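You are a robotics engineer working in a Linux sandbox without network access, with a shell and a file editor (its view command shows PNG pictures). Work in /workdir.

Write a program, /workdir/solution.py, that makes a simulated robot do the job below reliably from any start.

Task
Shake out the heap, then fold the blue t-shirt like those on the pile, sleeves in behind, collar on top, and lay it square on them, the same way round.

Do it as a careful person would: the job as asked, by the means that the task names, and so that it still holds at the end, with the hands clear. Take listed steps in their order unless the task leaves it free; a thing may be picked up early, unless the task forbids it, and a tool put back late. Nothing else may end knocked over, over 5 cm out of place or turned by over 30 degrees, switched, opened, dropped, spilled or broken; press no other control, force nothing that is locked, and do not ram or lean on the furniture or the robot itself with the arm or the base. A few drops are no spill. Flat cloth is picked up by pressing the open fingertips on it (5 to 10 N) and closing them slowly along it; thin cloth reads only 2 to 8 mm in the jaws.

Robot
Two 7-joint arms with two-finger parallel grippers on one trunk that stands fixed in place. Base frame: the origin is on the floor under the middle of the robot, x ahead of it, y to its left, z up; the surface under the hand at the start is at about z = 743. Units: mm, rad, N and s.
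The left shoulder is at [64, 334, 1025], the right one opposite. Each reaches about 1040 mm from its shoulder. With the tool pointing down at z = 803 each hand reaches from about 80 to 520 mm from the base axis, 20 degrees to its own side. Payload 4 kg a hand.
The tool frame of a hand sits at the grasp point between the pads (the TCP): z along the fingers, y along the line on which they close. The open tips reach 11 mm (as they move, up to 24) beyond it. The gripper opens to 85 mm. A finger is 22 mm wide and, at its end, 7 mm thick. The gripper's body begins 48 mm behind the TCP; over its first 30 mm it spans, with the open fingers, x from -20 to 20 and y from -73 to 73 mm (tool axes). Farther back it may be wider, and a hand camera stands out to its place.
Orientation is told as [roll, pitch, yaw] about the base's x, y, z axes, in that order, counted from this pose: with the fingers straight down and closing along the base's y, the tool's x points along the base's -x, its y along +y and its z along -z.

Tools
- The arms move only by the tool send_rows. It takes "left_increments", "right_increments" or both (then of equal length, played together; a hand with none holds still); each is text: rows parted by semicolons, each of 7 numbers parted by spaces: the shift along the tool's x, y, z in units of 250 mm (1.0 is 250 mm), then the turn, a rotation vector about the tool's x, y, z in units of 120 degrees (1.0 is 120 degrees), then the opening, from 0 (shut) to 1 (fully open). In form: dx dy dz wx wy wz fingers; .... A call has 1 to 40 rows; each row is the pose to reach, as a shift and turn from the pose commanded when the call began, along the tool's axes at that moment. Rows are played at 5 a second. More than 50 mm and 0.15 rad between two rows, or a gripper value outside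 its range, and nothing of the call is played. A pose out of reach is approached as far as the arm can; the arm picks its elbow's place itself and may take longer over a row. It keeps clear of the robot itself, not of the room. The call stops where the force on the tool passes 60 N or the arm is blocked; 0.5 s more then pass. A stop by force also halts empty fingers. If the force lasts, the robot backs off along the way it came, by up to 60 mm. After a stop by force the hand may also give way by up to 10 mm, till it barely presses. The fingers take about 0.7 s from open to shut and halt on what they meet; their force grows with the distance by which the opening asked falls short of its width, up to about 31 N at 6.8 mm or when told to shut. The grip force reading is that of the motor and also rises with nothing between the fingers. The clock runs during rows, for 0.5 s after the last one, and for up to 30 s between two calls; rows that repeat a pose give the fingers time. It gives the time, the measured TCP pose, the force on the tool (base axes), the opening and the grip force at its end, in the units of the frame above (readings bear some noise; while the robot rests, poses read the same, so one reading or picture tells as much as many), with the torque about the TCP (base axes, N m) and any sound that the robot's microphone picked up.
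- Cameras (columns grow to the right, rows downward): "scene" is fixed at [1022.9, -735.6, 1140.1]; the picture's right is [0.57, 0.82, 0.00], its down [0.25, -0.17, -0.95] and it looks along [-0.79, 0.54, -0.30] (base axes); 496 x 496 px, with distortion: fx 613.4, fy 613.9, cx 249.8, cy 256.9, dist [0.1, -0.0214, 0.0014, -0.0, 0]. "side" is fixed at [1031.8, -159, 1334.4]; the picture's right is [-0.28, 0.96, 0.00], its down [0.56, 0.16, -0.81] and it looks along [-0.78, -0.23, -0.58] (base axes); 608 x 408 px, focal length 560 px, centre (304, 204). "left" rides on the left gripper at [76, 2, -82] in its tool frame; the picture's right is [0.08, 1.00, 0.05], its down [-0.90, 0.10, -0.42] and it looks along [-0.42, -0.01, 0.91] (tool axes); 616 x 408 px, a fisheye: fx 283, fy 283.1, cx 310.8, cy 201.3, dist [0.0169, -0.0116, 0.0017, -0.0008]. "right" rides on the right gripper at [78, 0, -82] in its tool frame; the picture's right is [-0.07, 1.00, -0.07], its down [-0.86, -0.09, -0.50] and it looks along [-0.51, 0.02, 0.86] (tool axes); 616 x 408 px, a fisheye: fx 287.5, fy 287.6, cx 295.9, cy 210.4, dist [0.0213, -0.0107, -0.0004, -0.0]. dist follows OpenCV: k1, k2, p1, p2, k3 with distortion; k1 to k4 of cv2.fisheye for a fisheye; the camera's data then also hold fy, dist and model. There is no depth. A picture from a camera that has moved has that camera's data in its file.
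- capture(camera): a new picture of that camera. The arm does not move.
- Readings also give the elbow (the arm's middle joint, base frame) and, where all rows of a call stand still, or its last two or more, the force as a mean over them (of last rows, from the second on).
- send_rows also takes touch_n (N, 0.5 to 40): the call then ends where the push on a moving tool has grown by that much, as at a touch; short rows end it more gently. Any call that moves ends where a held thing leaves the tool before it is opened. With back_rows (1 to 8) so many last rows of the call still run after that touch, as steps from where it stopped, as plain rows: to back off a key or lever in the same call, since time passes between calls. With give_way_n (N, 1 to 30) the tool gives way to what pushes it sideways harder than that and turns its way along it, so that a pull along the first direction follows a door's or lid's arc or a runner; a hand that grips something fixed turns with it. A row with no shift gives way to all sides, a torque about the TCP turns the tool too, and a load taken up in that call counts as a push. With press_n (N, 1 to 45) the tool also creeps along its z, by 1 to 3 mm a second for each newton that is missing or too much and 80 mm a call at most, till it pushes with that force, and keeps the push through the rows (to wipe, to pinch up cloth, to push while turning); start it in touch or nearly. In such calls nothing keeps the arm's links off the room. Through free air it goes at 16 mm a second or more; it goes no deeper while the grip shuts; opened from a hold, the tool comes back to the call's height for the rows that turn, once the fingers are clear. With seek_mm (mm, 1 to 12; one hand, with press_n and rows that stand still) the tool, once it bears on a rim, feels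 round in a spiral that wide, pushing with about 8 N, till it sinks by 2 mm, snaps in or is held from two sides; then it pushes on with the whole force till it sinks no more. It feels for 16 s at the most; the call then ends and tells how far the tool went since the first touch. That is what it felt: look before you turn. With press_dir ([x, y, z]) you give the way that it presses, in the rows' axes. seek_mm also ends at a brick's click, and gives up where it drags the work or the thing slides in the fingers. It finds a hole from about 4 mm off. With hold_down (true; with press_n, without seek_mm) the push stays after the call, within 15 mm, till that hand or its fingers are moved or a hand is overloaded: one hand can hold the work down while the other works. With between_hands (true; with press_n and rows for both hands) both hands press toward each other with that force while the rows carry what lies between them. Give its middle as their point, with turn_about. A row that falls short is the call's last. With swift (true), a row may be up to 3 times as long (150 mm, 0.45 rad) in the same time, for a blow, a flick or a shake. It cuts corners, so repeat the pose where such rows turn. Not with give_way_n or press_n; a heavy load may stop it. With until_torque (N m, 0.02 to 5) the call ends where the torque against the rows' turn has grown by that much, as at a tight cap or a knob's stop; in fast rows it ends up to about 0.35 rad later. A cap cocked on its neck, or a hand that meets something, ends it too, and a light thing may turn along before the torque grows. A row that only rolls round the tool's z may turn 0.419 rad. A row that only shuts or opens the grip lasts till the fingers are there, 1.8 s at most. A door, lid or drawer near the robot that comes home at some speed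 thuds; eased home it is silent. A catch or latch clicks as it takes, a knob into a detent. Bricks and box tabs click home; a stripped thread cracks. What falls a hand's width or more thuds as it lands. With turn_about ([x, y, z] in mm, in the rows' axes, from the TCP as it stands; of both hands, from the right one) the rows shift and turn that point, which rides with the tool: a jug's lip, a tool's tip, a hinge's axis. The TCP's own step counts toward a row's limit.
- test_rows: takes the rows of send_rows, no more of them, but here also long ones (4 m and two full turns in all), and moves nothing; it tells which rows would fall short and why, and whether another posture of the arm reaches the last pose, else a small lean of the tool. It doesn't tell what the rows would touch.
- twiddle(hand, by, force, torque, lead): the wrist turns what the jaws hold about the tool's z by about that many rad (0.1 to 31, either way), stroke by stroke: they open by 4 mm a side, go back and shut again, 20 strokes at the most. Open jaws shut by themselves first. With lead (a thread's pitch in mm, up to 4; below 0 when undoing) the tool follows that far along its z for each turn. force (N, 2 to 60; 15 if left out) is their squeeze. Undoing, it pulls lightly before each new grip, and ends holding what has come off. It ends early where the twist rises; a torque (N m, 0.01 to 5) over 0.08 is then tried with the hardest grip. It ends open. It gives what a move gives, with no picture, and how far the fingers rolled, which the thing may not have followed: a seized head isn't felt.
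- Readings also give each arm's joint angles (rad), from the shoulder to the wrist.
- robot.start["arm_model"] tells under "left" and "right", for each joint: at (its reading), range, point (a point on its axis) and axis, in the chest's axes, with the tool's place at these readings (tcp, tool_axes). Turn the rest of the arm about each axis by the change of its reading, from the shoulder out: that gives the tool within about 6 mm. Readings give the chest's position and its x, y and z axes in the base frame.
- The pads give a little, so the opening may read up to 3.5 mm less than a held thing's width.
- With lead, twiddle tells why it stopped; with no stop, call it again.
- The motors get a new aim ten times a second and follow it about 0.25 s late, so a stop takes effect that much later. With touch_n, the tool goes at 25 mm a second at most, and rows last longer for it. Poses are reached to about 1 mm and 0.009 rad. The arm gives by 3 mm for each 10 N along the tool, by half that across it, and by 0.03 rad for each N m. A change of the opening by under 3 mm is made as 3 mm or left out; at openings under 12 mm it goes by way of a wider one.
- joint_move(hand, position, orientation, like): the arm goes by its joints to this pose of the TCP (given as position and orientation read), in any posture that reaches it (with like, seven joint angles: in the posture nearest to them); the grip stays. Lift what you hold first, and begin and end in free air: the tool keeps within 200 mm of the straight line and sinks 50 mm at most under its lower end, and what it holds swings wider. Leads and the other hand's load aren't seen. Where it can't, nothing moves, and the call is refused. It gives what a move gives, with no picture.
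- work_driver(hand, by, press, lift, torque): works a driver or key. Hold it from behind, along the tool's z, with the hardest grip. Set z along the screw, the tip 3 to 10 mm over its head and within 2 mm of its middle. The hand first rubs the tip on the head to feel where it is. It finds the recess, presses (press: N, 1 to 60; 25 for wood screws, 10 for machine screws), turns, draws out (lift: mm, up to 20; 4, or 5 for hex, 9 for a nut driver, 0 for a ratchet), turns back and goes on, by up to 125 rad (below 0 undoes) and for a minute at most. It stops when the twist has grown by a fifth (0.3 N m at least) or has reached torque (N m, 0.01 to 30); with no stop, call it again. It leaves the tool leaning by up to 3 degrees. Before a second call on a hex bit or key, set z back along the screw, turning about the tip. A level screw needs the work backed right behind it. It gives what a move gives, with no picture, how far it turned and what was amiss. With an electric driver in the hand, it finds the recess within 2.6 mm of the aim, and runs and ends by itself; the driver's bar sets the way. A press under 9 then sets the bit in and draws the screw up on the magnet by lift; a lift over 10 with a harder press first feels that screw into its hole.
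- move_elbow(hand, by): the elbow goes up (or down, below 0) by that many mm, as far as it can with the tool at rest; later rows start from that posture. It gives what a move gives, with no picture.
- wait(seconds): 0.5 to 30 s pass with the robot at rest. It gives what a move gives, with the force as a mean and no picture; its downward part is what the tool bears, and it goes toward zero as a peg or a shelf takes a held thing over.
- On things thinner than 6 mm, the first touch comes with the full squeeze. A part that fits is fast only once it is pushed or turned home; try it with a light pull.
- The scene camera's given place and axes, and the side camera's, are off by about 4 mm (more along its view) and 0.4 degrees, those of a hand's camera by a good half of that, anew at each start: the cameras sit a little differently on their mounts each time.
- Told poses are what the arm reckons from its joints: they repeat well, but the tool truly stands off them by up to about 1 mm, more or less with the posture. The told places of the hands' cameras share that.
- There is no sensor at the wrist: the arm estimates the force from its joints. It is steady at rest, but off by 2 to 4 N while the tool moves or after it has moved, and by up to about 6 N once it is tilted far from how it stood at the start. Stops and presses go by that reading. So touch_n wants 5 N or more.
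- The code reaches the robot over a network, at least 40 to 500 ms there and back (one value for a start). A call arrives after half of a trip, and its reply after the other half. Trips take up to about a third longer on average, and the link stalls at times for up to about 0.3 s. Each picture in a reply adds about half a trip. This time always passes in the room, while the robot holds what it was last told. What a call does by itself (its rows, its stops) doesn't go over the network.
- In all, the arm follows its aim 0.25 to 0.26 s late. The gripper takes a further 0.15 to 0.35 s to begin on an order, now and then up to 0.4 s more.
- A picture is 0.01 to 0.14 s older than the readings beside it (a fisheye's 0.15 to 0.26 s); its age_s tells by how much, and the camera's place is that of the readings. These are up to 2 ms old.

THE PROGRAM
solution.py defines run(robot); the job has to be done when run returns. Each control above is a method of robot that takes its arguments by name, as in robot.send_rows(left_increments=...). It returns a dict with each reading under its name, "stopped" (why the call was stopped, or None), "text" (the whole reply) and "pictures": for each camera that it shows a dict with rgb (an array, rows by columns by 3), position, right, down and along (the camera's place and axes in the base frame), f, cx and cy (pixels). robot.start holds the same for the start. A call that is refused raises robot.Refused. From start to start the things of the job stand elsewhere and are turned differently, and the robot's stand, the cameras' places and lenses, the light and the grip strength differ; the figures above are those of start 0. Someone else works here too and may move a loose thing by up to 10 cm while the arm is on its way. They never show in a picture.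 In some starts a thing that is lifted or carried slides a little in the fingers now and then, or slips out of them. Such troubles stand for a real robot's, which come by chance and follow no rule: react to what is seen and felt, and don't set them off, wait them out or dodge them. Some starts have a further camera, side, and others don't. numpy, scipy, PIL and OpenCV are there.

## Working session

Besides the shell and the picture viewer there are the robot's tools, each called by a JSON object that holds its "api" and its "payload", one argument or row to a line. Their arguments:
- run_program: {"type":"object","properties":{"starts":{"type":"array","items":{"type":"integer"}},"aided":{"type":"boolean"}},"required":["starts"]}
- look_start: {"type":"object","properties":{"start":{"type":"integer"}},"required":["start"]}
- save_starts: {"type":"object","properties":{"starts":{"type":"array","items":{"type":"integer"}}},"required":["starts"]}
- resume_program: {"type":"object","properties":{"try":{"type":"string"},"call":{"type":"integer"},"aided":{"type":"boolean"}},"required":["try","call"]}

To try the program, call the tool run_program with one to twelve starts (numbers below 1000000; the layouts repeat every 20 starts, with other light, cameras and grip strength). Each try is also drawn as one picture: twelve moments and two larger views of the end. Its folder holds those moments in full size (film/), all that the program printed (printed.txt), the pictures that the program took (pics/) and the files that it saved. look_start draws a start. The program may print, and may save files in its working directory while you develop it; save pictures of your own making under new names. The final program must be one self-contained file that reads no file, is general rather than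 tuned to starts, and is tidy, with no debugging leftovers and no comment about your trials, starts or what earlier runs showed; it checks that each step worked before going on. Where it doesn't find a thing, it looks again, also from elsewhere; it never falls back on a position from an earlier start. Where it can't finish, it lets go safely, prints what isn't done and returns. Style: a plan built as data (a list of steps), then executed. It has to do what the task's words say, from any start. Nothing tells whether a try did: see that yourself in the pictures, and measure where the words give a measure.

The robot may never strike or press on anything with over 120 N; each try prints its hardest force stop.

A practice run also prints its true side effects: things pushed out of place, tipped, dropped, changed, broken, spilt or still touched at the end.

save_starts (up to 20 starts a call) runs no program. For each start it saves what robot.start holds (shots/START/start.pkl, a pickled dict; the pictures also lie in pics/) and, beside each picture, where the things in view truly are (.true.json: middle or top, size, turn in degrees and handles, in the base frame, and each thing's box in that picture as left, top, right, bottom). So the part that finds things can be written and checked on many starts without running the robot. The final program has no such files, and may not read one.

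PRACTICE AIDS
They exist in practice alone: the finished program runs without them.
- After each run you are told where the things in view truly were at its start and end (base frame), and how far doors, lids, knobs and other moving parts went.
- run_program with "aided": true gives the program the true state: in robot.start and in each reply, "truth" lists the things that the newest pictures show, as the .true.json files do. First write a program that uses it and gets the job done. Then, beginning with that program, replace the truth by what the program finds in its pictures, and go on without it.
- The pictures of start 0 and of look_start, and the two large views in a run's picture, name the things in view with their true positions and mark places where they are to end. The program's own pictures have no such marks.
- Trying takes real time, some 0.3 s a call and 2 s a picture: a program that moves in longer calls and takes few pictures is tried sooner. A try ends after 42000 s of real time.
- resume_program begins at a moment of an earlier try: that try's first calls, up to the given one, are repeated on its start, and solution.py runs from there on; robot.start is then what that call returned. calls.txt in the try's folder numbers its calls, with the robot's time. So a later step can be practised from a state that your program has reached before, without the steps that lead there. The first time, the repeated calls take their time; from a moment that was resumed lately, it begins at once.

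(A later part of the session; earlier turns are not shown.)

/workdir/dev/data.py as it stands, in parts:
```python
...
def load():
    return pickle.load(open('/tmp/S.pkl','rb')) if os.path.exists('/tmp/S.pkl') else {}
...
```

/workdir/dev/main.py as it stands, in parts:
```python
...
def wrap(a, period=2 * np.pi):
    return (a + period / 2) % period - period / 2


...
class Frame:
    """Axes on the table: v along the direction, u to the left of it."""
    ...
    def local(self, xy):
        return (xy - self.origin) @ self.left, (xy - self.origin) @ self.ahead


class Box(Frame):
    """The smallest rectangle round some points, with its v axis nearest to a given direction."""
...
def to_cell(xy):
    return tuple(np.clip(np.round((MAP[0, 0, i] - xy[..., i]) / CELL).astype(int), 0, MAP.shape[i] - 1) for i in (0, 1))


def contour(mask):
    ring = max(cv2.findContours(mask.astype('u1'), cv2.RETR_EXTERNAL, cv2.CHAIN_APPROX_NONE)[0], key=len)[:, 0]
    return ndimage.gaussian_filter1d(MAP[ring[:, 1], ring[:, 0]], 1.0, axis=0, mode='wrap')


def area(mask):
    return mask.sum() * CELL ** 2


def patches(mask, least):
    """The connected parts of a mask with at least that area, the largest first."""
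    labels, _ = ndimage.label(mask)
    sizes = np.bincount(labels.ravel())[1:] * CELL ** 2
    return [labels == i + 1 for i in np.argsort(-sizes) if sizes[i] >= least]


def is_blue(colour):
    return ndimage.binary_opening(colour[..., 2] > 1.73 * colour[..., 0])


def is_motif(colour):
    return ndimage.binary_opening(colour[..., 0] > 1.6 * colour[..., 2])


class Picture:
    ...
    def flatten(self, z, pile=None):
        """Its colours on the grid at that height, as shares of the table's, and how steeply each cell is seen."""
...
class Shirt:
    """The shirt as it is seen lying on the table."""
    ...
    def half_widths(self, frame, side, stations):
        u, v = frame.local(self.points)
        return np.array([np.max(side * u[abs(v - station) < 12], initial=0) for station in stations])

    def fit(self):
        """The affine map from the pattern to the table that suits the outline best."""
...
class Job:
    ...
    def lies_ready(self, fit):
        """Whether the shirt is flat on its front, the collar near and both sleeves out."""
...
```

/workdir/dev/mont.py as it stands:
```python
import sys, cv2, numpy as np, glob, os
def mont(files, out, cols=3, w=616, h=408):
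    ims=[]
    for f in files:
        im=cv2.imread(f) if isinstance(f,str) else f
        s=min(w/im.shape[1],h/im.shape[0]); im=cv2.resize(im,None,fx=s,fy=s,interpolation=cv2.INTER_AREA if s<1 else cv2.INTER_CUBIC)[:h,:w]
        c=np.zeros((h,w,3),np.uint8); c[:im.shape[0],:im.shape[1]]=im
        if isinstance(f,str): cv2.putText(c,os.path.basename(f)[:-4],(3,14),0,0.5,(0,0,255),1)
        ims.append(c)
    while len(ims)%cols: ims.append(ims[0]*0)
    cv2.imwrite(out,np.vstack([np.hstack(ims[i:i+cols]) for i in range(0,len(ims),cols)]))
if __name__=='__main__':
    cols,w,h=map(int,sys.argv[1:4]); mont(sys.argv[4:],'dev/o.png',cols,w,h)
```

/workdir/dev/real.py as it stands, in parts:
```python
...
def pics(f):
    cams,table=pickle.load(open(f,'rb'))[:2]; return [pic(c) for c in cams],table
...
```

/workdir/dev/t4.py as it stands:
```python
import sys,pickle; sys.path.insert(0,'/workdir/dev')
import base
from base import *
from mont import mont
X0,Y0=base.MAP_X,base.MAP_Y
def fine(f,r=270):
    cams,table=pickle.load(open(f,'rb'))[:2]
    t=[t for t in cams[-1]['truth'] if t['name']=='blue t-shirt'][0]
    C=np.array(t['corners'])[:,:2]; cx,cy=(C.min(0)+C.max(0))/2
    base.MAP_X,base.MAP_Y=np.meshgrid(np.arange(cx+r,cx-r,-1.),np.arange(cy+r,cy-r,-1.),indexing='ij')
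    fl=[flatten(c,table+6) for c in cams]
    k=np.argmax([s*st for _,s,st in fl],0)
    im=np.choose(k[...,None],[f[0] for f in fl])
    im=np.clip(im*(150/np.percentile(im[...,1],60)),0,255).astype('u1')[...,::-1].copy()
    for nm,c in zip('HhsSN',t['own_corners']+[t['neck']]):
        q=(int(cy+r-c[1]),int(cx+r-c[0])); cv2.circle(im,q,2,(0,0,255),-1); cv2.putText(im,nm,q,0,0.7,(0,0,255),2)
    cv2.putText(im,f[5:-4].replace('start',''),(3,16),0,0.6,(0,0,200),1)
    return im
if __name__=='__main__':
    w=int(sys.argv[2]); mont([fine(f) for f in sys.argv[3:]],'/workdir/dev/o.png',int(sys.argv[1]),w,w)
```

View /workdir/dev/o.png

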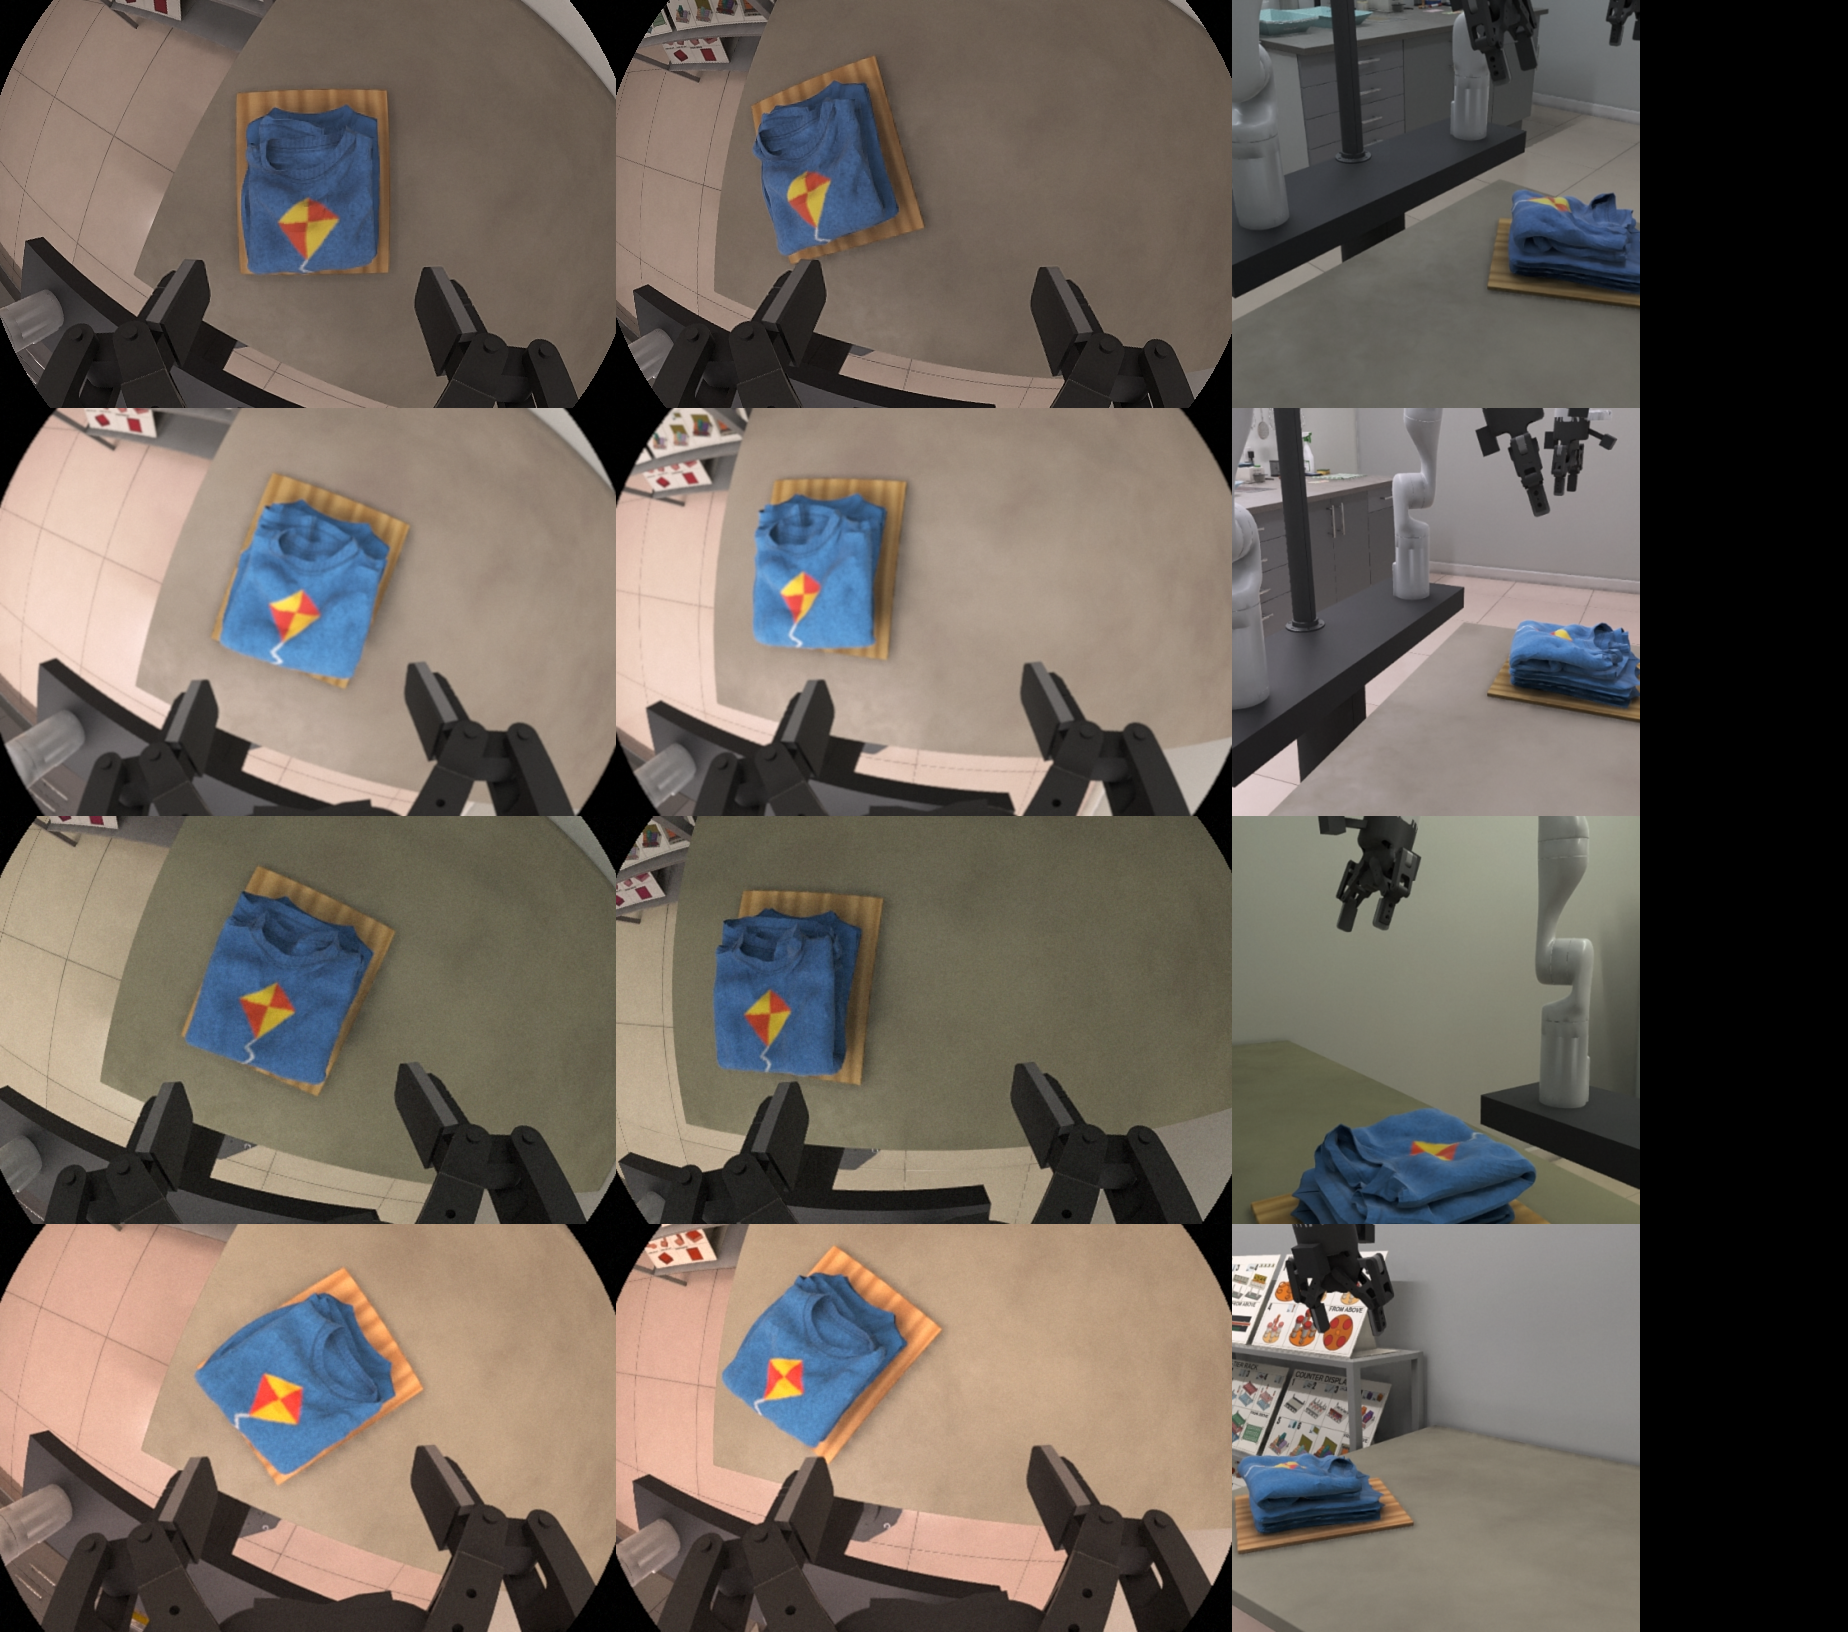

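```bash
cd /workdir; for s in 40 43 46 53 54; do echo "--- $s"; grep -E -B7 -m1 ' l\[[^]]*\] e[0-9]* F[^ ]* w[^ ]* J[23]' runs/017_start$s/log.txt | grep -v 'stopped in' | cut -c1-150; done; for s in 41 45 47 49 50 51 56; do echo $s $(grep -E '^(room|width)' runs/017_start$s/log.txt | tr -d '[]' | awk '/room/{x=$2;y=$3} /width/{X=x+$3*0.8776-64;Y=y+$3*0.479-334; printf "%d ", sqrt(X*X+Y*Y)}'); done; for s in 40 43 46 53 54; do echo $s $(grep -E '^(room|width)' runs/017_start$s/log.txt | tr -d '[]' | awk '/room/{x=$2;y=$3} /width/{X=x+$3*0.8776-64;Y=y+$3*0.479-334; printf "%d ", sqrt(X*X+Y*Y)}'); done
```

```text
--- 40
  80 R643 l[581, -303, 1202] e2 F-1.7 w2.8 J0.6 r[734, -585, 1202] e2 F-1.4 w6.8 J-0.6 
  85 R813 l[581, -303, 1202] e2 F-0.7 w2.8 J0.6 r[764, -639, 1202] e1 F0.0 w6.8 J-0.5 
  87 R920 l[581, -303, 1172] e1 F-3.0 w2.8 J0.7 r[764, -639, 1172] e1 F-0.9 w6.8 J-0.4 
width 382.16 490
  93 R1186 l[370, -419, 752] e4 F-1.8 w2.8 J1.2 r[553, -754, 752] e4 F0.2 w6.4 J-0.0 
  95 R1264 l[363, -422, 827] e3 F-0.8 w36.0 J1.3 r[546, -758, 827] e4 F0.0 w36.4 J-0.1 
  100 R1278 l[464, 294, 1042] e7 F-1.5 w82.8 J2.4 r[487, -70, 1072] e7 F2.4 w82.8 J0.1 
--- 43
  71 R382 l[598, -477, 780] e1 F-1.3 w50.4 J0.3 r[751, -754, 780] e1 F-2.0 w49.6 J-0.3 
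  74 R490 l[598, -477, 745] e2 F2.2 w3.6 J0.4 r[751, -754, 745] e7 F5.4 w10.5 J-0.3 
  79 R619 l[606, -271, 1207] e2 F-2.4 w3.6 J0.5 r[758, -549, 1207] e2 F-1.8 w10.1 J-0.5 
  84 R804 l[606, -271, 1207] e2 F-0.8 w3.6 J0.5 r[789, -606, 1207] e1 F-2.5 w10.1 J-0.4 
  88 R921 l[606, -271, 1177] e2 F-0.4 w3.6 J0.6 r[789, -606, 1177] e3 F-1.3 w10.1 J-0.4 
width 382.59 460
  94 R1184 l[395, -386, 757] e2 F-0.1 w3.6 J2.2 r[578, -721, 757] e3 F4.9 w9.2 J-0.2 
--- 46
  78 R536 l[566, -344, 1197] e2 F-0.1 w3.6 J0.1 r[721, -629, 1197] e0 F-2.0 w3.2 J-0.6 
  83 R635 l[566, -344, 1197] e2 F0.3 w3.6 J0.1 r[745, -672, 1197] e1 F-1.2 w3.2 J-0.5 
  86 R707 l[566, -344, 1167] e2 F0.1 w3.6 J0.1 r[745, -672, 1167] e1 F-0.9 w3.2 J-0.5 
width 373.78 510
  92 R839 l[355, -459, 747] e2 F0.9 w3.6 J0.7 r[534, -787, 747] e2 F-0.1 w3.2 J-0.2 
  94 R874 l[348, -463, 822] e2 F0.2 w35.6 J0.9 r[527, -791, 822] e2 F-0.6 w36.0 J-0.2 
  98 R878 l[464, 293, 1037] e4 F1.6 w85.2 J2.6 r[522, -83, 1067] e6 F0.4 w85.2 J-0.1 
--- 53
  96 R1025 l[566, -370, 1202] e1 F-2.4 w4.3 J0.8 r[716, -645, 1202] e1 F-2.3 w6.8 J0.3 
  101 R1165 l[566, -370, 1202] e4 F-0.8 w4.3 J0.7 r[741, -691, 1202] e2 F-1.6 w6.8 J0.4 
  103 R1234 l[566, -370, 1172] e3 F-0.2 w4.3 J0.8 r[741, -691, 1172] e3 F-1.3 w6.8 J0.4 
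width 366.22 510
  108 R1386 l[355, -485, 752] e3 F-0.3 w4.3 J1.4 r[531, -806, 752] e6 F2.8 w6.5 J0.8 
  111 R1426 l[348, -489, 827] e2 F-0.9 w36.5 J1.6 r[524, -810, 827] e5 F-0.3 w36.5 J0.8 
  115 R1429 l[464, 294, 1042] e2 F-1.1 w85.3 J2.6 r[467, -170, 1072] e8 F-0.3 w85.3 J0.0 
--- 54
  93 R908 l[581, -326, 1204] e3 F0.3 w3.7 J0.6 r[737, -612, 1204] e1 F-1.0 w3.3 J-1.0 
  100 R1120 r[814, -752, 1204] e2 F-0.6 w3.3 J-0.9 
  101 R1144 l[581, -326, 1204] e3 F1.2 w3.7 J0.6 r[807, -741, 1204] e1 F-0.5 w3.3 J-0.9 
  103 R1206 l[581, -326, 1174] e2 F1.9 w3.7 J0.7 r[807, -741, 1174] e5 F2.5 w3.3 J-0.9 
width 472.78 430
  108 R1343 l[370, -441, 754] e2 F1.5 w3.7 J1.2 r[597, -856, 754] e1 F-0.5 w3.3 J-0.6 
  110 R1376 l[363, -445, 829] e2 F0.1 w36.6 J1.3 r[590, -859, 829] e2 F-1.8 w35.9 J-0.6 
  114 R1380 l[464, 293, 1044] e4 F2.2 w85.1 J2.4 r[567, -107, 1074] e2 F-1.1 w85.1 J-0.4 
41 895 904 930 900 904
45 865 894 894 894 901
47 851 878 846 856 873 867 884 880 880
49 865 891 889
50 902 913 941 911 905 904 916 892 916 905 907 916 904 916 916 907
51 947 960 960 951
56 881 895 925 914 903 914
40 899 904 899 908
43 888 870
46 920 929 922
53 935 936 895
54 889
```

```bash
cd /workdir; for s in 41 45 49 51 56; do echo "--- $s"; sed -n '/STEP fold in the first/,$p' runs/017_start$s/log.txt | grep -E '^(side|hem|packet|stack|pile|motif|SETB)' | cut -c1-150; done; python3 dev/t4.py 7 274 $(for s in 41 45 49 51 56; do ls runs/017_start$s/map*.pkl | tail -7; done)
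```

```text
--- 41
side -1 [118.2 155.5 133.2 106.2  83.5  84.2  85.5  85.3  87.5  86.7]
hem 62.35 [78.8 84.6 87.5 87.8 90.  90.6 89.6 87.3 88.2 85. ]
side 1 [112.6 155.8 137.1 108.6  94.7  94.2  91.8  90.1  91.2  91. ]
hem 61.96 [92.7 96.4 97.5 96.8 97.  95.7 93.2 90.8 91.3 91. ]
packet [  9.8 338.6] -0.40 168.50 229.04 [  8.8 445.1]
pile [579.9 -71.6] 30.34 178.85 216.32 775.28 [  2.1 -20.2]
stack 162.14 -133.60
SETBACK the shirt does not lie on the pile
--- 45
side -1 [94.6 91.8 90.6 89.5 85.7 84.5 83.4 78.6 76.6 72.8]
side 1 [ 26.2 138.2 170.6 159.2 126.3  95.3  91.2  91.4 105.1 106.2]
hem 37.58 [ 35.1  80.1  83.8  86.   96.   95.3  92.1  92.3 106.9 108.9]
SETBACK a side is not folded straight
SETBACK the shirt is not in the fingers
--- 49
side -1 [108.  102.5  99.5  98.6  97.2  96.5  93.9  93.2  92.7  97. ]
hem 15.51 [ 95.6  94.4  99.2 100.4  99.7  98.5  95.6  92.9  92.7  96.3]
side 1 [87.5 90.1 89.8 89.9 90.1 91.8 90.7 91.4 91.1 90.7]
packet [ -1.9 318.9] 0.46 188.28 220.11 [ -1.8 427.4]
pile [572.4 -35.4] 6.07 177.28 214.41 785.30 [  2.5 -20. ]
stack 157.85 -127.87
SETBACK the shirt does not lie on the pile
--- 51
side -1 [96.9 98.1 96.3 95.  93.2 91.8 87.9 88.9 93.6 94.7]
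side 1 [100.7 103.3 103.8 102.   99.3  97.9  95.1  95.6  93.3  92.1]
hem 6.98 [ 96.6  98.5 101.9 102.  101.7 100.7  98.   96.6  93.9  91.5]
packet [  2.6 313.7] -1.34 193.36 228.85 [  3.7 424.3]
pile [ 569. -146.] -6.34 177.56 216.42 783.10 [  3.  -20.8]
stack 165.19 -133.67
SETBACK the shirt does not lie on the pile
--- 56
side -1 [100.5 100.6 102.7 101.1  99.7  99.   94.8  93.4  96.3  99.3]
hem 8.47 [ 96.   96.3 101.  102.2 103.3 101.7  97.5  96.9  99.  101.1]
side 1 [86.6 84.5 86.  84.9 84.6 83.5 82.2 84.6 85.2 84.1]
packet [-10.3 327. ] 0.65 188.67 225.98 [ -6.8 445. ]
pile [547.  -24.9] -24.58 175.77 214.24 784.62 [  2.4 -20.1]
stack 172.24 -132.35
SETBACK the shirt does not lie on the pile
```

View /workdir/dev/o.png

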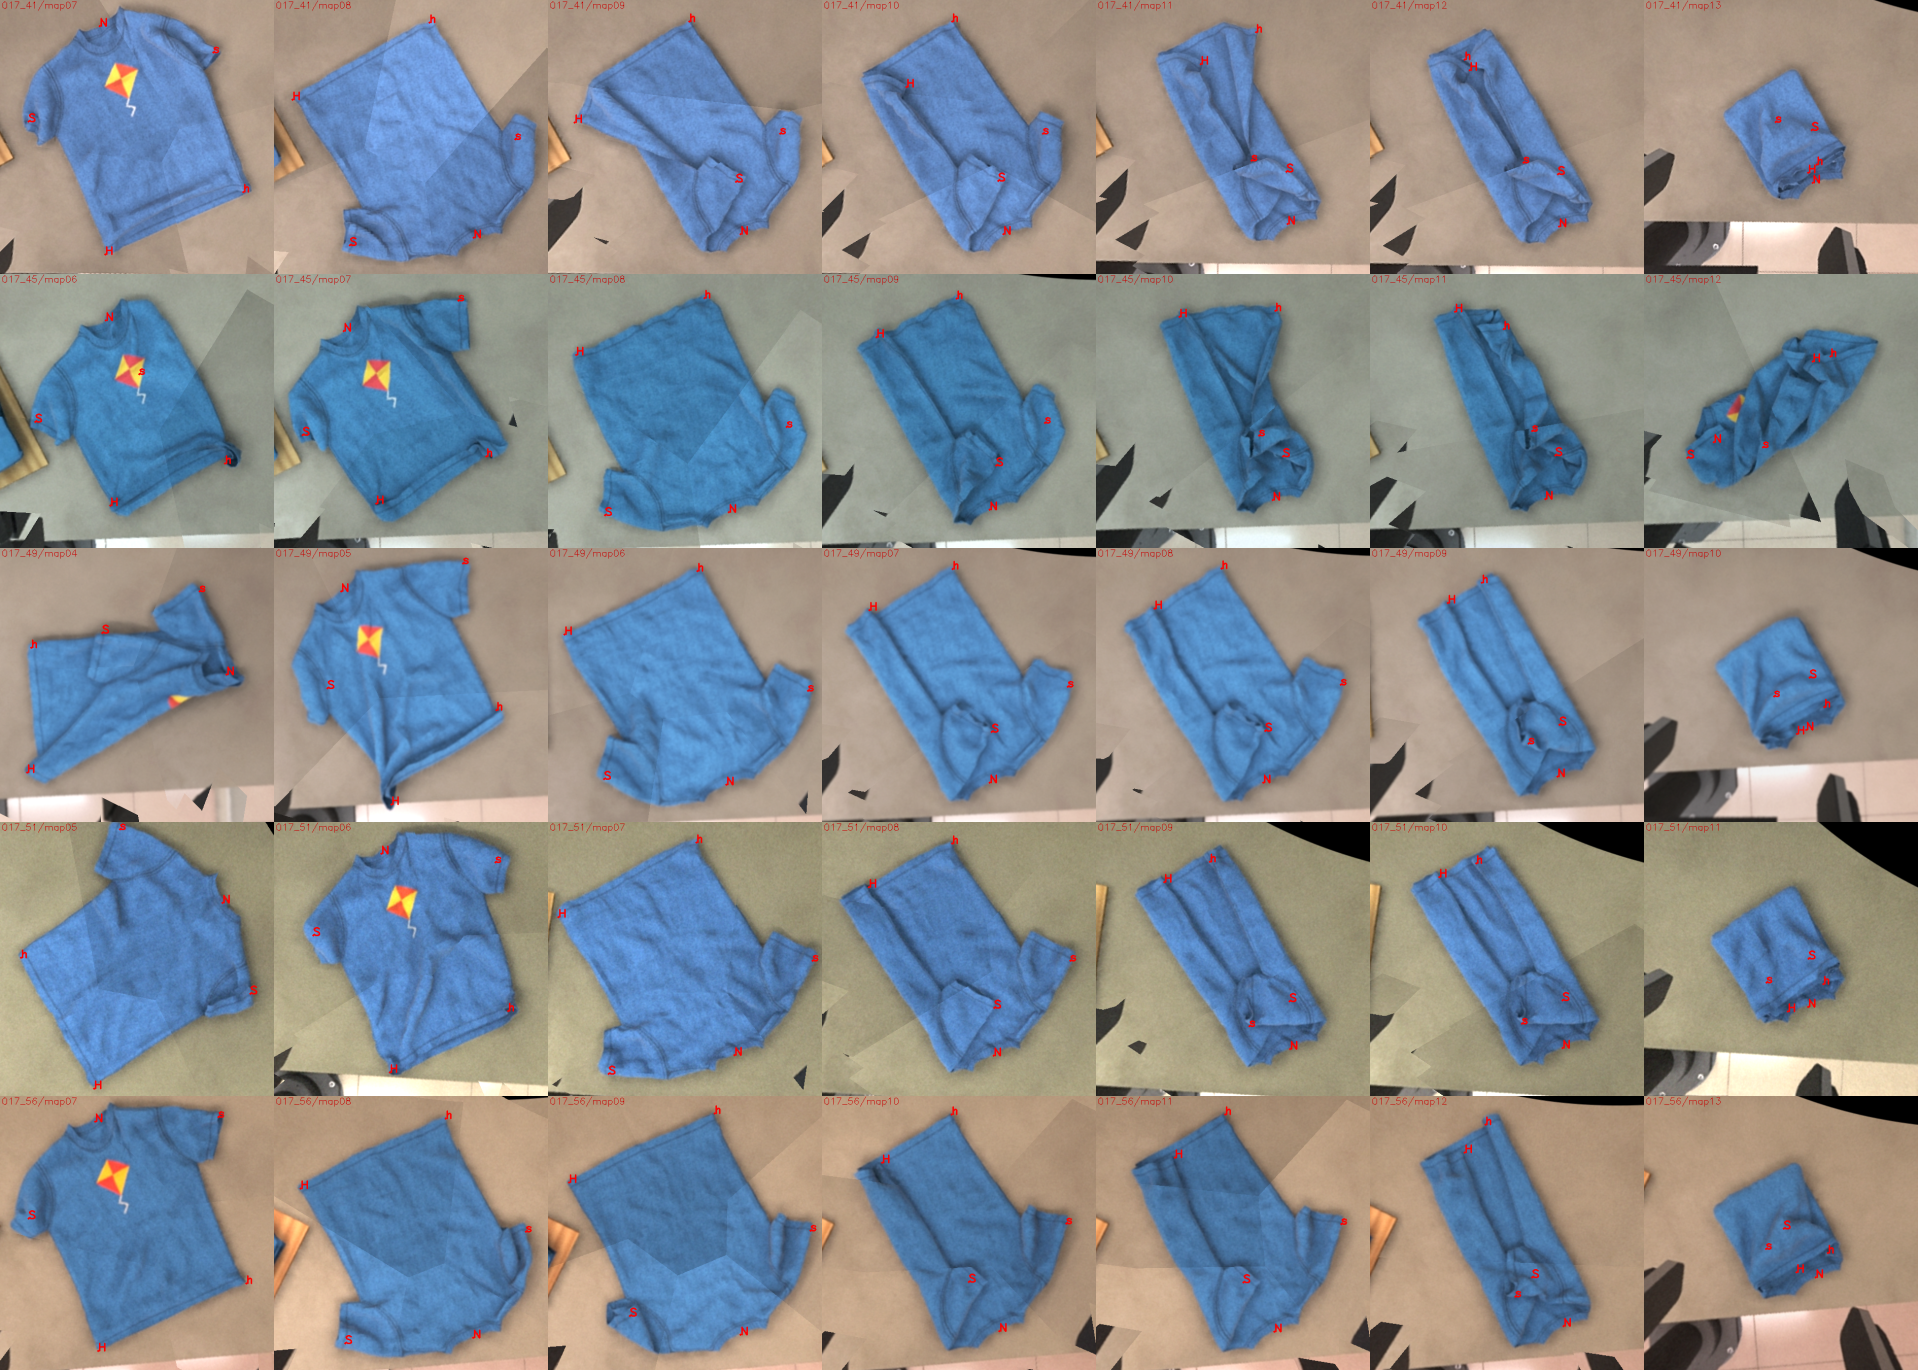

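```bash
cd /workdir; R=runs/017_start; python3 dev/t4.py 5 384 ${R}40/map07.pkl ${R}47/map1[12].pkl ${R}50/map{08,09,16,17,19,22}.pkl ${R}41/map08.pkl ${R}45/map08.pkl ${R}56/map0[89].pkl ${R}49/map06.pkl ${R}51/map07.pkl; grep -A12 'fit 7' ${R}40/log.txt | cut -c1-200
```

```text
fit 7 4.06 0.94 False 30.44 -197.20 208.42 [100.3  98.6]
cannot left hand would fall short: row 1 (row 1: the arm would meet the other arm; short by 19.0 mm and 0.017 rad; another posture of the arm reaches the last pose)
no pair [ 376.7 -420.3] [ 497.2 -633.4] the arms would be in each other's way
cannot left hand would fall short: row 1, 2 (row 1: joint 7 at its end (1 is at the shoulder); short by 56.0 mm and 0.105 rad; another posture of the arm reaches the last pose)
no pair [ 692.4 -215.4] [ 824.5 -457.1] the arms would be in each other's way
cannot left hand would fall short: row 1 (row 1: the arm would meet the other arm; short by 19.0 mm and 0.017 rad; another posture of the arm reaches the last pose)
no pair [ 376.7 -420.3] [ 497.2 -633.4] the arms would be in each other's way
no pair [ 824.5 -457.1] [ 619.2 -637.6] the cloth cannot be reached
no pair [ 619.2 -637.6] [ 824.5 -457.1] the hands would be in each other's way
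cannot left hand would fall short: row 1, 2 (row 1: the arm would meet the other arm; short by 149.0 mm and 0.314 rad; another posture of the arm reaches the last pose)
no pair [ 446.8 -314.5] [ 692.4 -215.4] the arms would be in each other's way
no pair [ 497.2 -633.4] [ 376.7 -420.3] the hands would be in each other's way
no pair [ 824.5 -457.1] [ 692.4 -215.4] the hands would be in each other's way
```

View /workdir/dev/o.png

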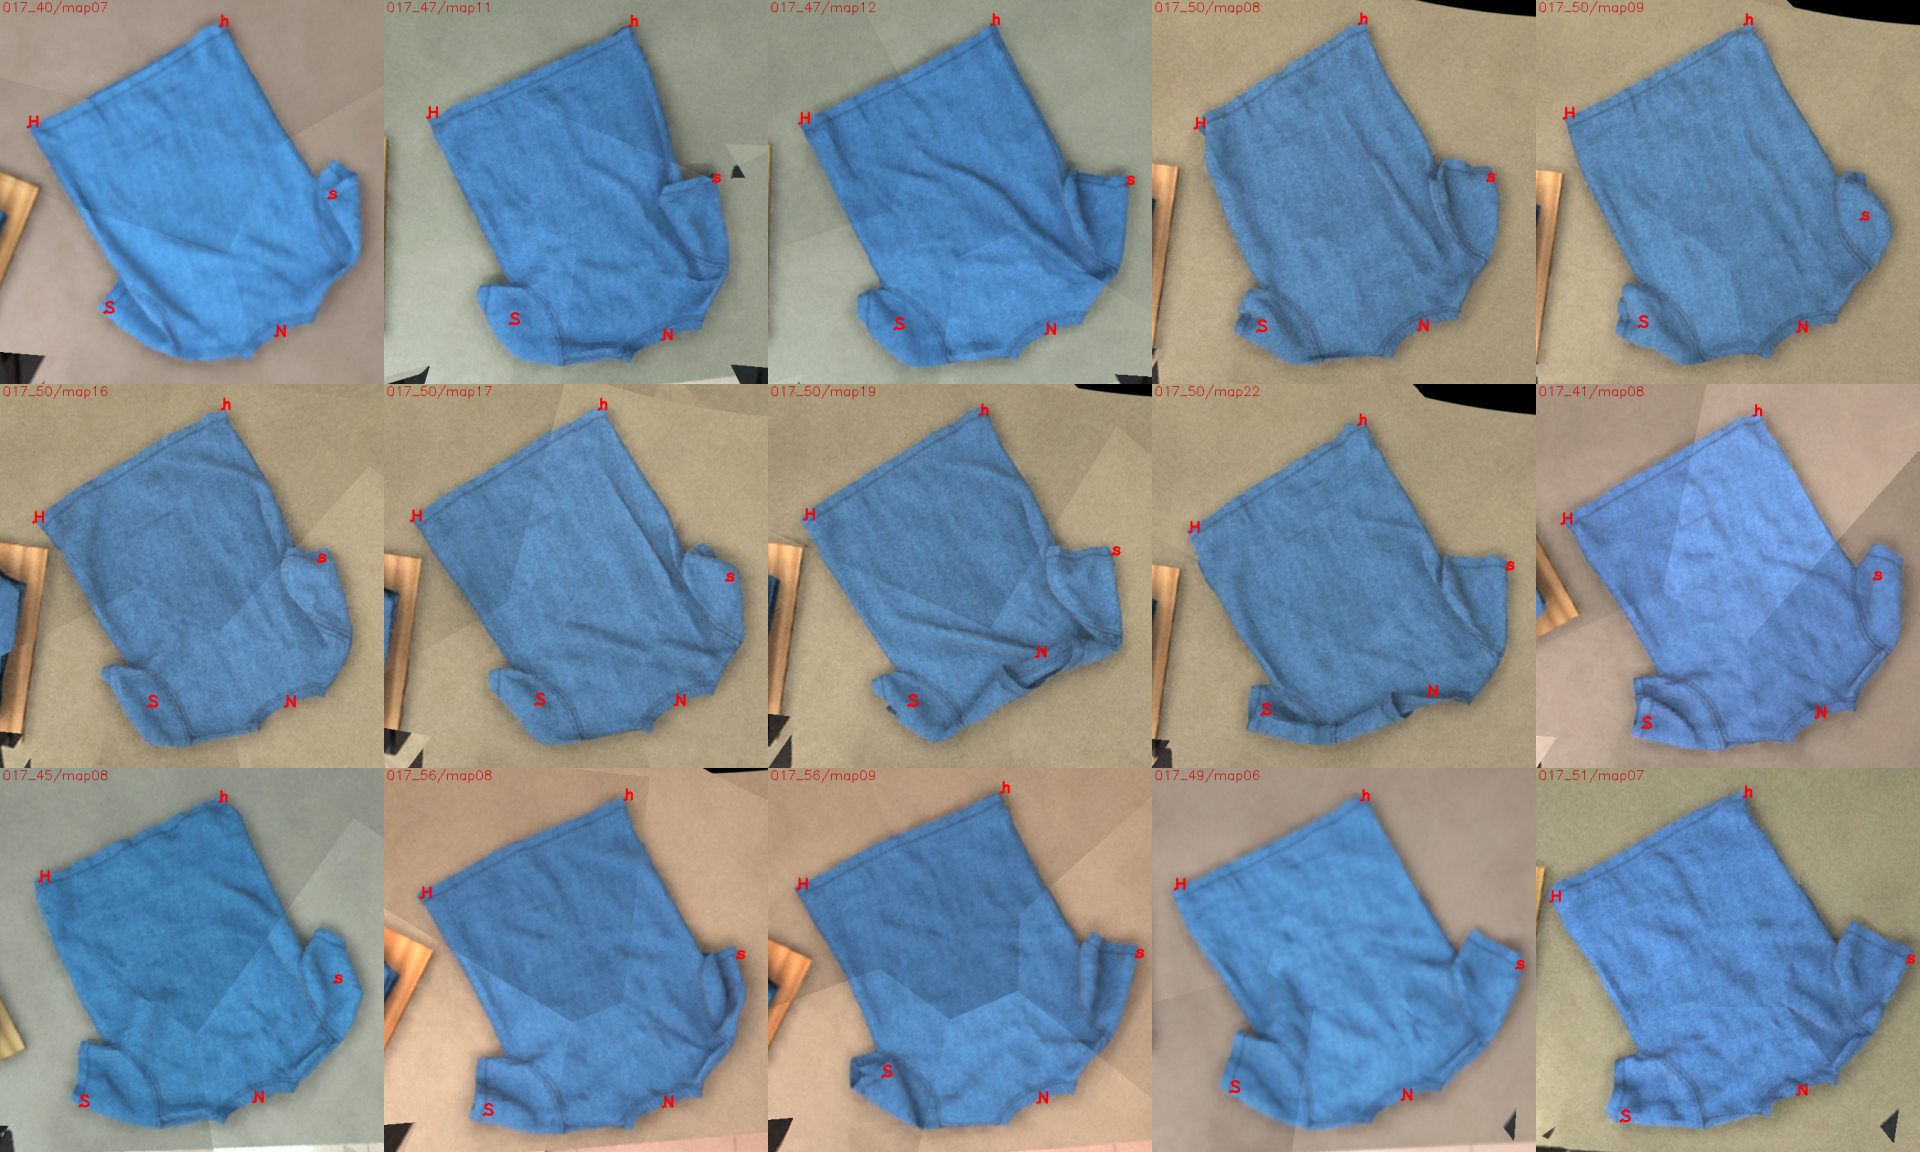

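```bash
cd /workdir; cat dev/real.py; cat > dev/top.py <<'E'
"""top.py pkl... : true state of the stacked shirt in the pile's frame"""
import sys,pickle,json,numpy as np
sys.path.insert(0,'/workdir/dev')
from main import Frame
def pile_frame(f):
    n=int(f.split('start')[1].split('/')[0])%20
    T=[t for t in json.load(open(f'/workdir/shots/{n}/pics/000_left.true.json'))['things'] if t['name'].startswith('folded')][0]
    return Frame(T['centre'][:2],np.radians(T['yaw']+90)),T
if __name__=='__main__':
  for f in sys.argv[1:]:
    cams,table=pickle.load(open(f,'rb')); fr,T=pile_frame(f)
    t=[t for t in cams[0]['truth'] if t['name']=='blue t-shirt'][0]
    L=lambda p: [int(round(v)) for v in fr.local(np.array(p[:2]))]
    print(f[5:-4],'box',[L(c) for c in t['corners']],'own',[L(c) for c in t['own_corners']],'N',L(t['neck']),'top',int(t['top_z']-table-49),t['lies_open'])
  if len(sys.argv)==2: print(t,T)
E
python3 dev/top.py runs/017*/top*.pkl; python3 dev/top.py runs/017_start49/top*.pkl
```

```text
"""Helpers that feed saved pictures to main.py."""
import sys,pickle,json,os; sys.path.insert(0,'/workdir/dev')
import main
from main import *
main.note=lambda *a: None
def pic(c):
    p=Picture.__new__(Picture); p.camera=c; p.eye=np.array(c['position']); pos,R=c['tool']
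    lean=unit(R[:2,2])*np.arccos(np.clip(-R[2,2],-1,1)); turn=angle(Rot.from_rotvec([-lean[1],lean[0],0]).apply(R[:,0]))
    p.tool=Pose(np.array(pos),lean,turn,c['gap']); p.truth=c.get('truth'); return p
def pics(f):
    cams,table=pickle.load(open(f,'rb'))[:2]; return [pic(c) for c in cams],table
if __name__=='__main__':
    from t2 import load
    for n in range(20):
        s,T,cams=load(n); t=[t for t in T if t['name'].startswith('folded')][0]
        r=find_folded(pic(cams[0]),t['foot_top_z'][1])
        print(n,r and (r[0].origin-t['centre'][:2],round(np.degrees(r[0].direction)-t['yaw']-90,1),round(r[0].width),round(r[0].length),np.array(r[0].local(r[1]))))
017_start41/top14 box [[90, -108], [-67, -101], [-81, 57], [61, 89]] own [[-15, 68], [-21, 63], [-1, -64], [-50, -23]] N [4, 60] top 54 0.22
017_start49/top11 box [[91, -119], [-97, -101], [-86, 65], [88, 78]] own [[28, 83], [-44, 69], [28, -30], [-49, -24]] N [11, 53] top 50 0.25
017_start51/top12 box [[97, -116], [-91, -90], [-62, 80], [100, 91]] own [[44, 69], [-34, 71], [52, -6], [-34, -8]] N [12, 65] top 61 0.26
017_start56/top14 box [[-87, -102], [-84, 61], [88, 72], [92, -124]] own [[6, 56], [-56, 70], [32, -32], [4, -46]] N [-14, 65] top 46 0.25
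017_start49/top11 box [[91, -119], [-97, -101], [-86, 65], [88, 78]] own [[28, 83], [-44, 69], [28, -30], [-49, -24]] N [11, 53] top 50 0.25
{'name': 'blue t-shirt', 'centre': [548.0, -38.0, 809.0], 'corners': [[450.0, 43.0, 797.0], [484.0, -142.0, 797.0], [648.0, -117.0, 810.0], [646.0, 57.0, 814.0]], 'top_z': 843.0, 'own_corners': [[656.0, -2.0, 817.0], [649.0, -75.0, 803.0], [544.0, -12.0, 798.0], [556.0, -88.0, 827.0]], 'lies_open': 0.25, 'neck': [628.0, -21.0, 803.0]} {'name': 'folded blue t-shirt', 'centre': [576.0, -37.0, 782.0], 'size': [189.0, 229.0, 21.0], 'yaw': -85.0, 'tilt': 0, 'foot_top_z': [772.0, 793.0], 'box': [209, 187, 338, 308]}
```

```bash
cd /workdir; cat > /tmp/a.py <<'E'
import sys,glob; sys.path.insert(0,'/workdir/dev')
from real import *
from mont import mont
ims=[]
for f in sorted(glob.glob('runs/017*/top*.pkl')):
    P,table=pics(f)
    for p in P:
        colour,_=p.flatten(table+85)
        for patch in patches(ndimage.binary_opening(ndimage.binary_fill_holes(is_blue(colour)), iterations=2), 20000):
            box = Box(contour(patch), 0.0)
            print(f,area(patch)/(box.width*box.length),len(patches(patch & is_motif(colour), 800)))
            i,j=to_cell(box.origin)
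            im=np.clip(colour*140,0,255).astype('u1')[...,::-1].copy(); im[patch^ndimage.binary_erosion(patch)]=(0,0,255)
            ims.append(im[i-90:i+90,j-90:j+90])
mont(ims,'dev/o.png',8,200,200)
E
python3 /tmp/a.py
```

```text
runs/017_start41/top14.pkl 0.8094099866041929 0
runs/017_start41/top14.pkl 0.8131965677517733 0
runs/017_start49/top11.pkl 0.8306528019043913 0
runs/017_start49/top11.pkl 0.8278659117643158 0
runs/017_start51/top12.pkl 0.8454545575237862 0
runs/017_start51/top12.pkl 0.8165353948459769 0
runs/017_start56/top14.pkl 0.7964322296850916 0
runs/017_start56/top14.pkl 0.8013937073665871 0
```

View /workdir/dev/o.png

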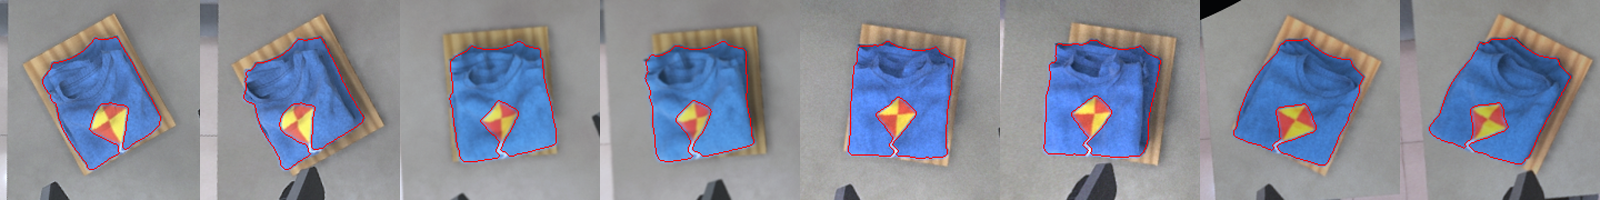

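```bash
cd /workdir; for s in 43 50; do grep -B6 -A6 -m1 'SETBACK the shirt is not in' runs/017_start$s/log.txt | cut -c1-200; echo; done; rm /tmp/S.pkl; python3 dev/data.py 017 010 011 012; cat > dev/t8.py <<'E'
import sys; sys.path.insert(0,'/workdir/dev')
from data import load
import main as M, numpy as np
from main import *
for k,(mask,colour,t) in load().items():
    s=M.Shirt(mask,colour.astype(float))
    if s.openness<0.85 or s.face_up: continue
    f=s.fit(); j=Job.__new__(Job); j.shirt=s; j.count=0
    ok=j.lies_ready(f); b=j.body
    if abs(wrap(b.direction+np.pi-0.3))>0.5: continue
    L=lambda p: [int(round(v)) for v in b.local(np.array(p[:2]))]
    print(k,ok,f'{f.misfit:4.1f} a{s.openness:.2f}',t['lies_open'],[L(c) for c in t['own_corners']],'N',L(t['neck']),[s.half_widths(b,side,(30,120,210,315,395)).astype(int).tolist() for side in (-1,1)])
E
python3 dev/t8.py
```

```text
HOLD None 1
room [ 390.  -380.4] 849.24 18.90
  116 R1267 l[668, -428, 780] e2 F-3.3 w49.1 J2.3 r[395, -421, 780] e2 F0.0 w52.1 J-0.5 
  119 R1341 l[668, -428, 745] e4 F1.4 w3.1 J2.2 r[395, -421, 745] e4 F6.7 w5.7 J-0.5 
  125 R1489 l[601, -265, 1207] e2 F-1.2 w2.7 J0.7 r[731, -504, 1207] e2 F-2.1 w4.8 J1.7 
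  128 R1538 r[808, -645, 1207] e106 F-2.2 w0.0 J1.7 stopped in row 7 (right hand): the held thing left the tool; the commanded pose is now the
SETBACK the shirt is not in the fingers
  130 R1575 r[755, -548, 1307] e1 F-1.7 w44.7 J1.7 
  136 R1659 r[408, -785, 1047] e1 F-0.1 w84.0 J-0.0 
room [ 390.  -380.4] 846.48 18.90
  143 R1779 l[452, -369, 777] e1 F-0.4 w2.7 J2.9 
  146 R1801 l[490, -369, 877] e1 F-0.5 w44.7 J3.0 
STEP shake out the heap

fit 10 7.84 0.85 True -157.58 -222.96 176.10 [100.8  90.6]
pair [ 665.2 -341.8] [ 778.  -560.7] 27.26 (0.64 -0.98) (0.16 -0.98)
HOLD 0 7
room [ 355.  -437.9] 851.34 24.04
  323 R2931 l[665, -342, 782] e2 F1.1 w35.9 J0.5 r[778, -561, 782] e5 F0.5 w35.9 J-0.7 
  326 R2962 l[665, -342, 747] e5 F4.4 w0.0 J0.5 r[778, -561, 747] e3 F3.7 w2.9 J-0.7 
SETBACK the shirt is not in the fingers
  328 R2983 l[665, -342, 847] e1 F-0.5 w44.7 J0.4 
  332 R3035 l[463, 294, 1049] e2 F-0.5 w85.3 J0.3 
room [ 410.  -392.9] 805.55 30.20
  334 R3052 r[778, -561, 949] e1 F-1.2 w2.9 J-0.7 
  337 R3091 r[439, -446, 1369] e2 F-3.8 w2.9 J0.1 
  339 R3113 r[439, -446, 1339] e2 F-3.4 w2.9 J0.1 

143
017_40/07 False  4.1 a0.94 0.89 [[-155, -3], [150, 11], [159, 297], [-194, 276]] N [-4, 427] [[154, 153, 152, 184, 135], [155, 154, 153, 201, 158]]
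017_41/08 True  3.4 a0.97 0.91 [[-162, 4], [148, 15], [171, 300], [-216, 307]] N [0, 422] [[155, 153, 153, 231, 149], [155, 154, 152, 213, 159]]
017_45/08 True  4.0 a0.96 0.91 [[-137, 11], [140, 22], [173, 321], [-225, 319]] N [-4, 422] [[150, 155, 155, 229, 153], [152, 154, 153, 205, 167]]
017_47/11 False  5.7 a0.90 0.86 [[-153, 3], [159, 10], [170, 258], [-173, 315]] N [10, 427] [[154, 153, 150, 199, 153], [159, 153, 137, 161, 128]]
017_47/12 False  3.6 a0.95 0.91 [[-152, 0], [152, 5], [213, 292], [-171, 318]] N [13, 424] [[152, 153, 154, 203, 159], [154, 152, 151, 207, 150]]
017_49/06 True  4.6 a0.95 0.91 [[-144, 2], [145, 22], [219, 335], [-217, 288]] N [-12, 417] [[154, 151, 170, 208, 147], [151, 151, 152, 232, 172]]
017_50/08 False  6.1 a0.91 0.88 [[-129, 24], [144, 6], [195, 287], [-189, 316]] N [9, 424] [[124, 146, 155, 215, 157], [148, 144, 147, 201, 144]]
017_50/09 False  3.8 a0.94 0.91 [[-142, 4], [144, 8], [159, 327], [-188, 312]] N [5, 424] [[147, 155, 157, 218, 160], [154, 151, 157, 194, 161]]
017_50/16 False  5.8 a0.89 0.85 [[-160, 20], [149, 15], [158, 268], [-151, 325]] N [16, 422] [[155, 149, 149, 182, 157], [149, 150, 144, 169, 144]]
017_50/17 False  4.8 a0.92 0.89 [[-155, 1], [152, 19], [166, 319], [-154, 313]] N [8, 423] [[151, 151, 151, 186, 143], [158, 150, 147, 186, 148]]
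017_50/22 False  8.2 a0.88 0.85 [[-137, 39], [145, 39], [212, 322], [-187, 310]] N [24, 413] [[139, 150, 153, 213, 147], [152, 148, 147, 215, 171]]
017_51/07 True  3.8 a0.98 0.93 [[-154, 9], [155, 28], [226, 347], [-233, 324]] N [-3, 423] [[153, 150, 155, 241, 148], [157, 153, 156, 236, 164]]
017_56/08 False  3.7 a0.96 0.9 [[-156, 9], [161, 20], [197, 291], [-221, 320]] N [7, 427] [[156, 152, 151, 238, 153], [160, 152, 154, 191, 144]]
017_56/09 True  3.9 a0.97 0.91 [[-158, 7], [160, 16], [224, 307], [-170, 296]] N [8, 427] [[159, 153, 156, 205, 153], [156, 153, 157, 227, 153]]
010_11/01 False  6.7 a0.86 0.82 [[-140, 88], [134, 77], [238, 329], [-101, 349]] N [4, 429] [[108, 147, 151, 167, 150], [133, 146, 154, 244, 141]]
010_11/02 False  2.1 a1.01 0.95 [[-139, 4], [146, 10], [241, 334], [-235, 331]] N [1, 429] [[150, 155, 157, 247, 154], [155, 154, 156, 245, 159]]
011_11/01 False  6.8 a0.86 0.82 [[-141, 87], [134, 77], [237, 329], [-101, 349]] N [3, 428] [[98, 147, 152, 169, 151], [133, 146, 153, 244, 138]]
011_11/02 False  2.8 a0.99 0.94 [[-148, 3], [151, 15], [240, 335], [-232, 331]] N [0, 428] [[153, 154, 155, 243, 150], [158, 153, 153, 243, 165]]
012_11/01 False  6.7 a0.86 0.82 [[-140, 87], [134, 77], [237, 329], [-101, 349]] N [3, 428] [[99, 147, 152, 169, 146], [131, 146, 153, 244, 140]]
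012_11/02 True  3.9 a0.97 0.92 [[-156, 9], [156, 17], [239, 328], [-213, 315]] N [3, 428] [[152, 156, 156, 216, 151], [158, 155, 156, 248, 164]]
```

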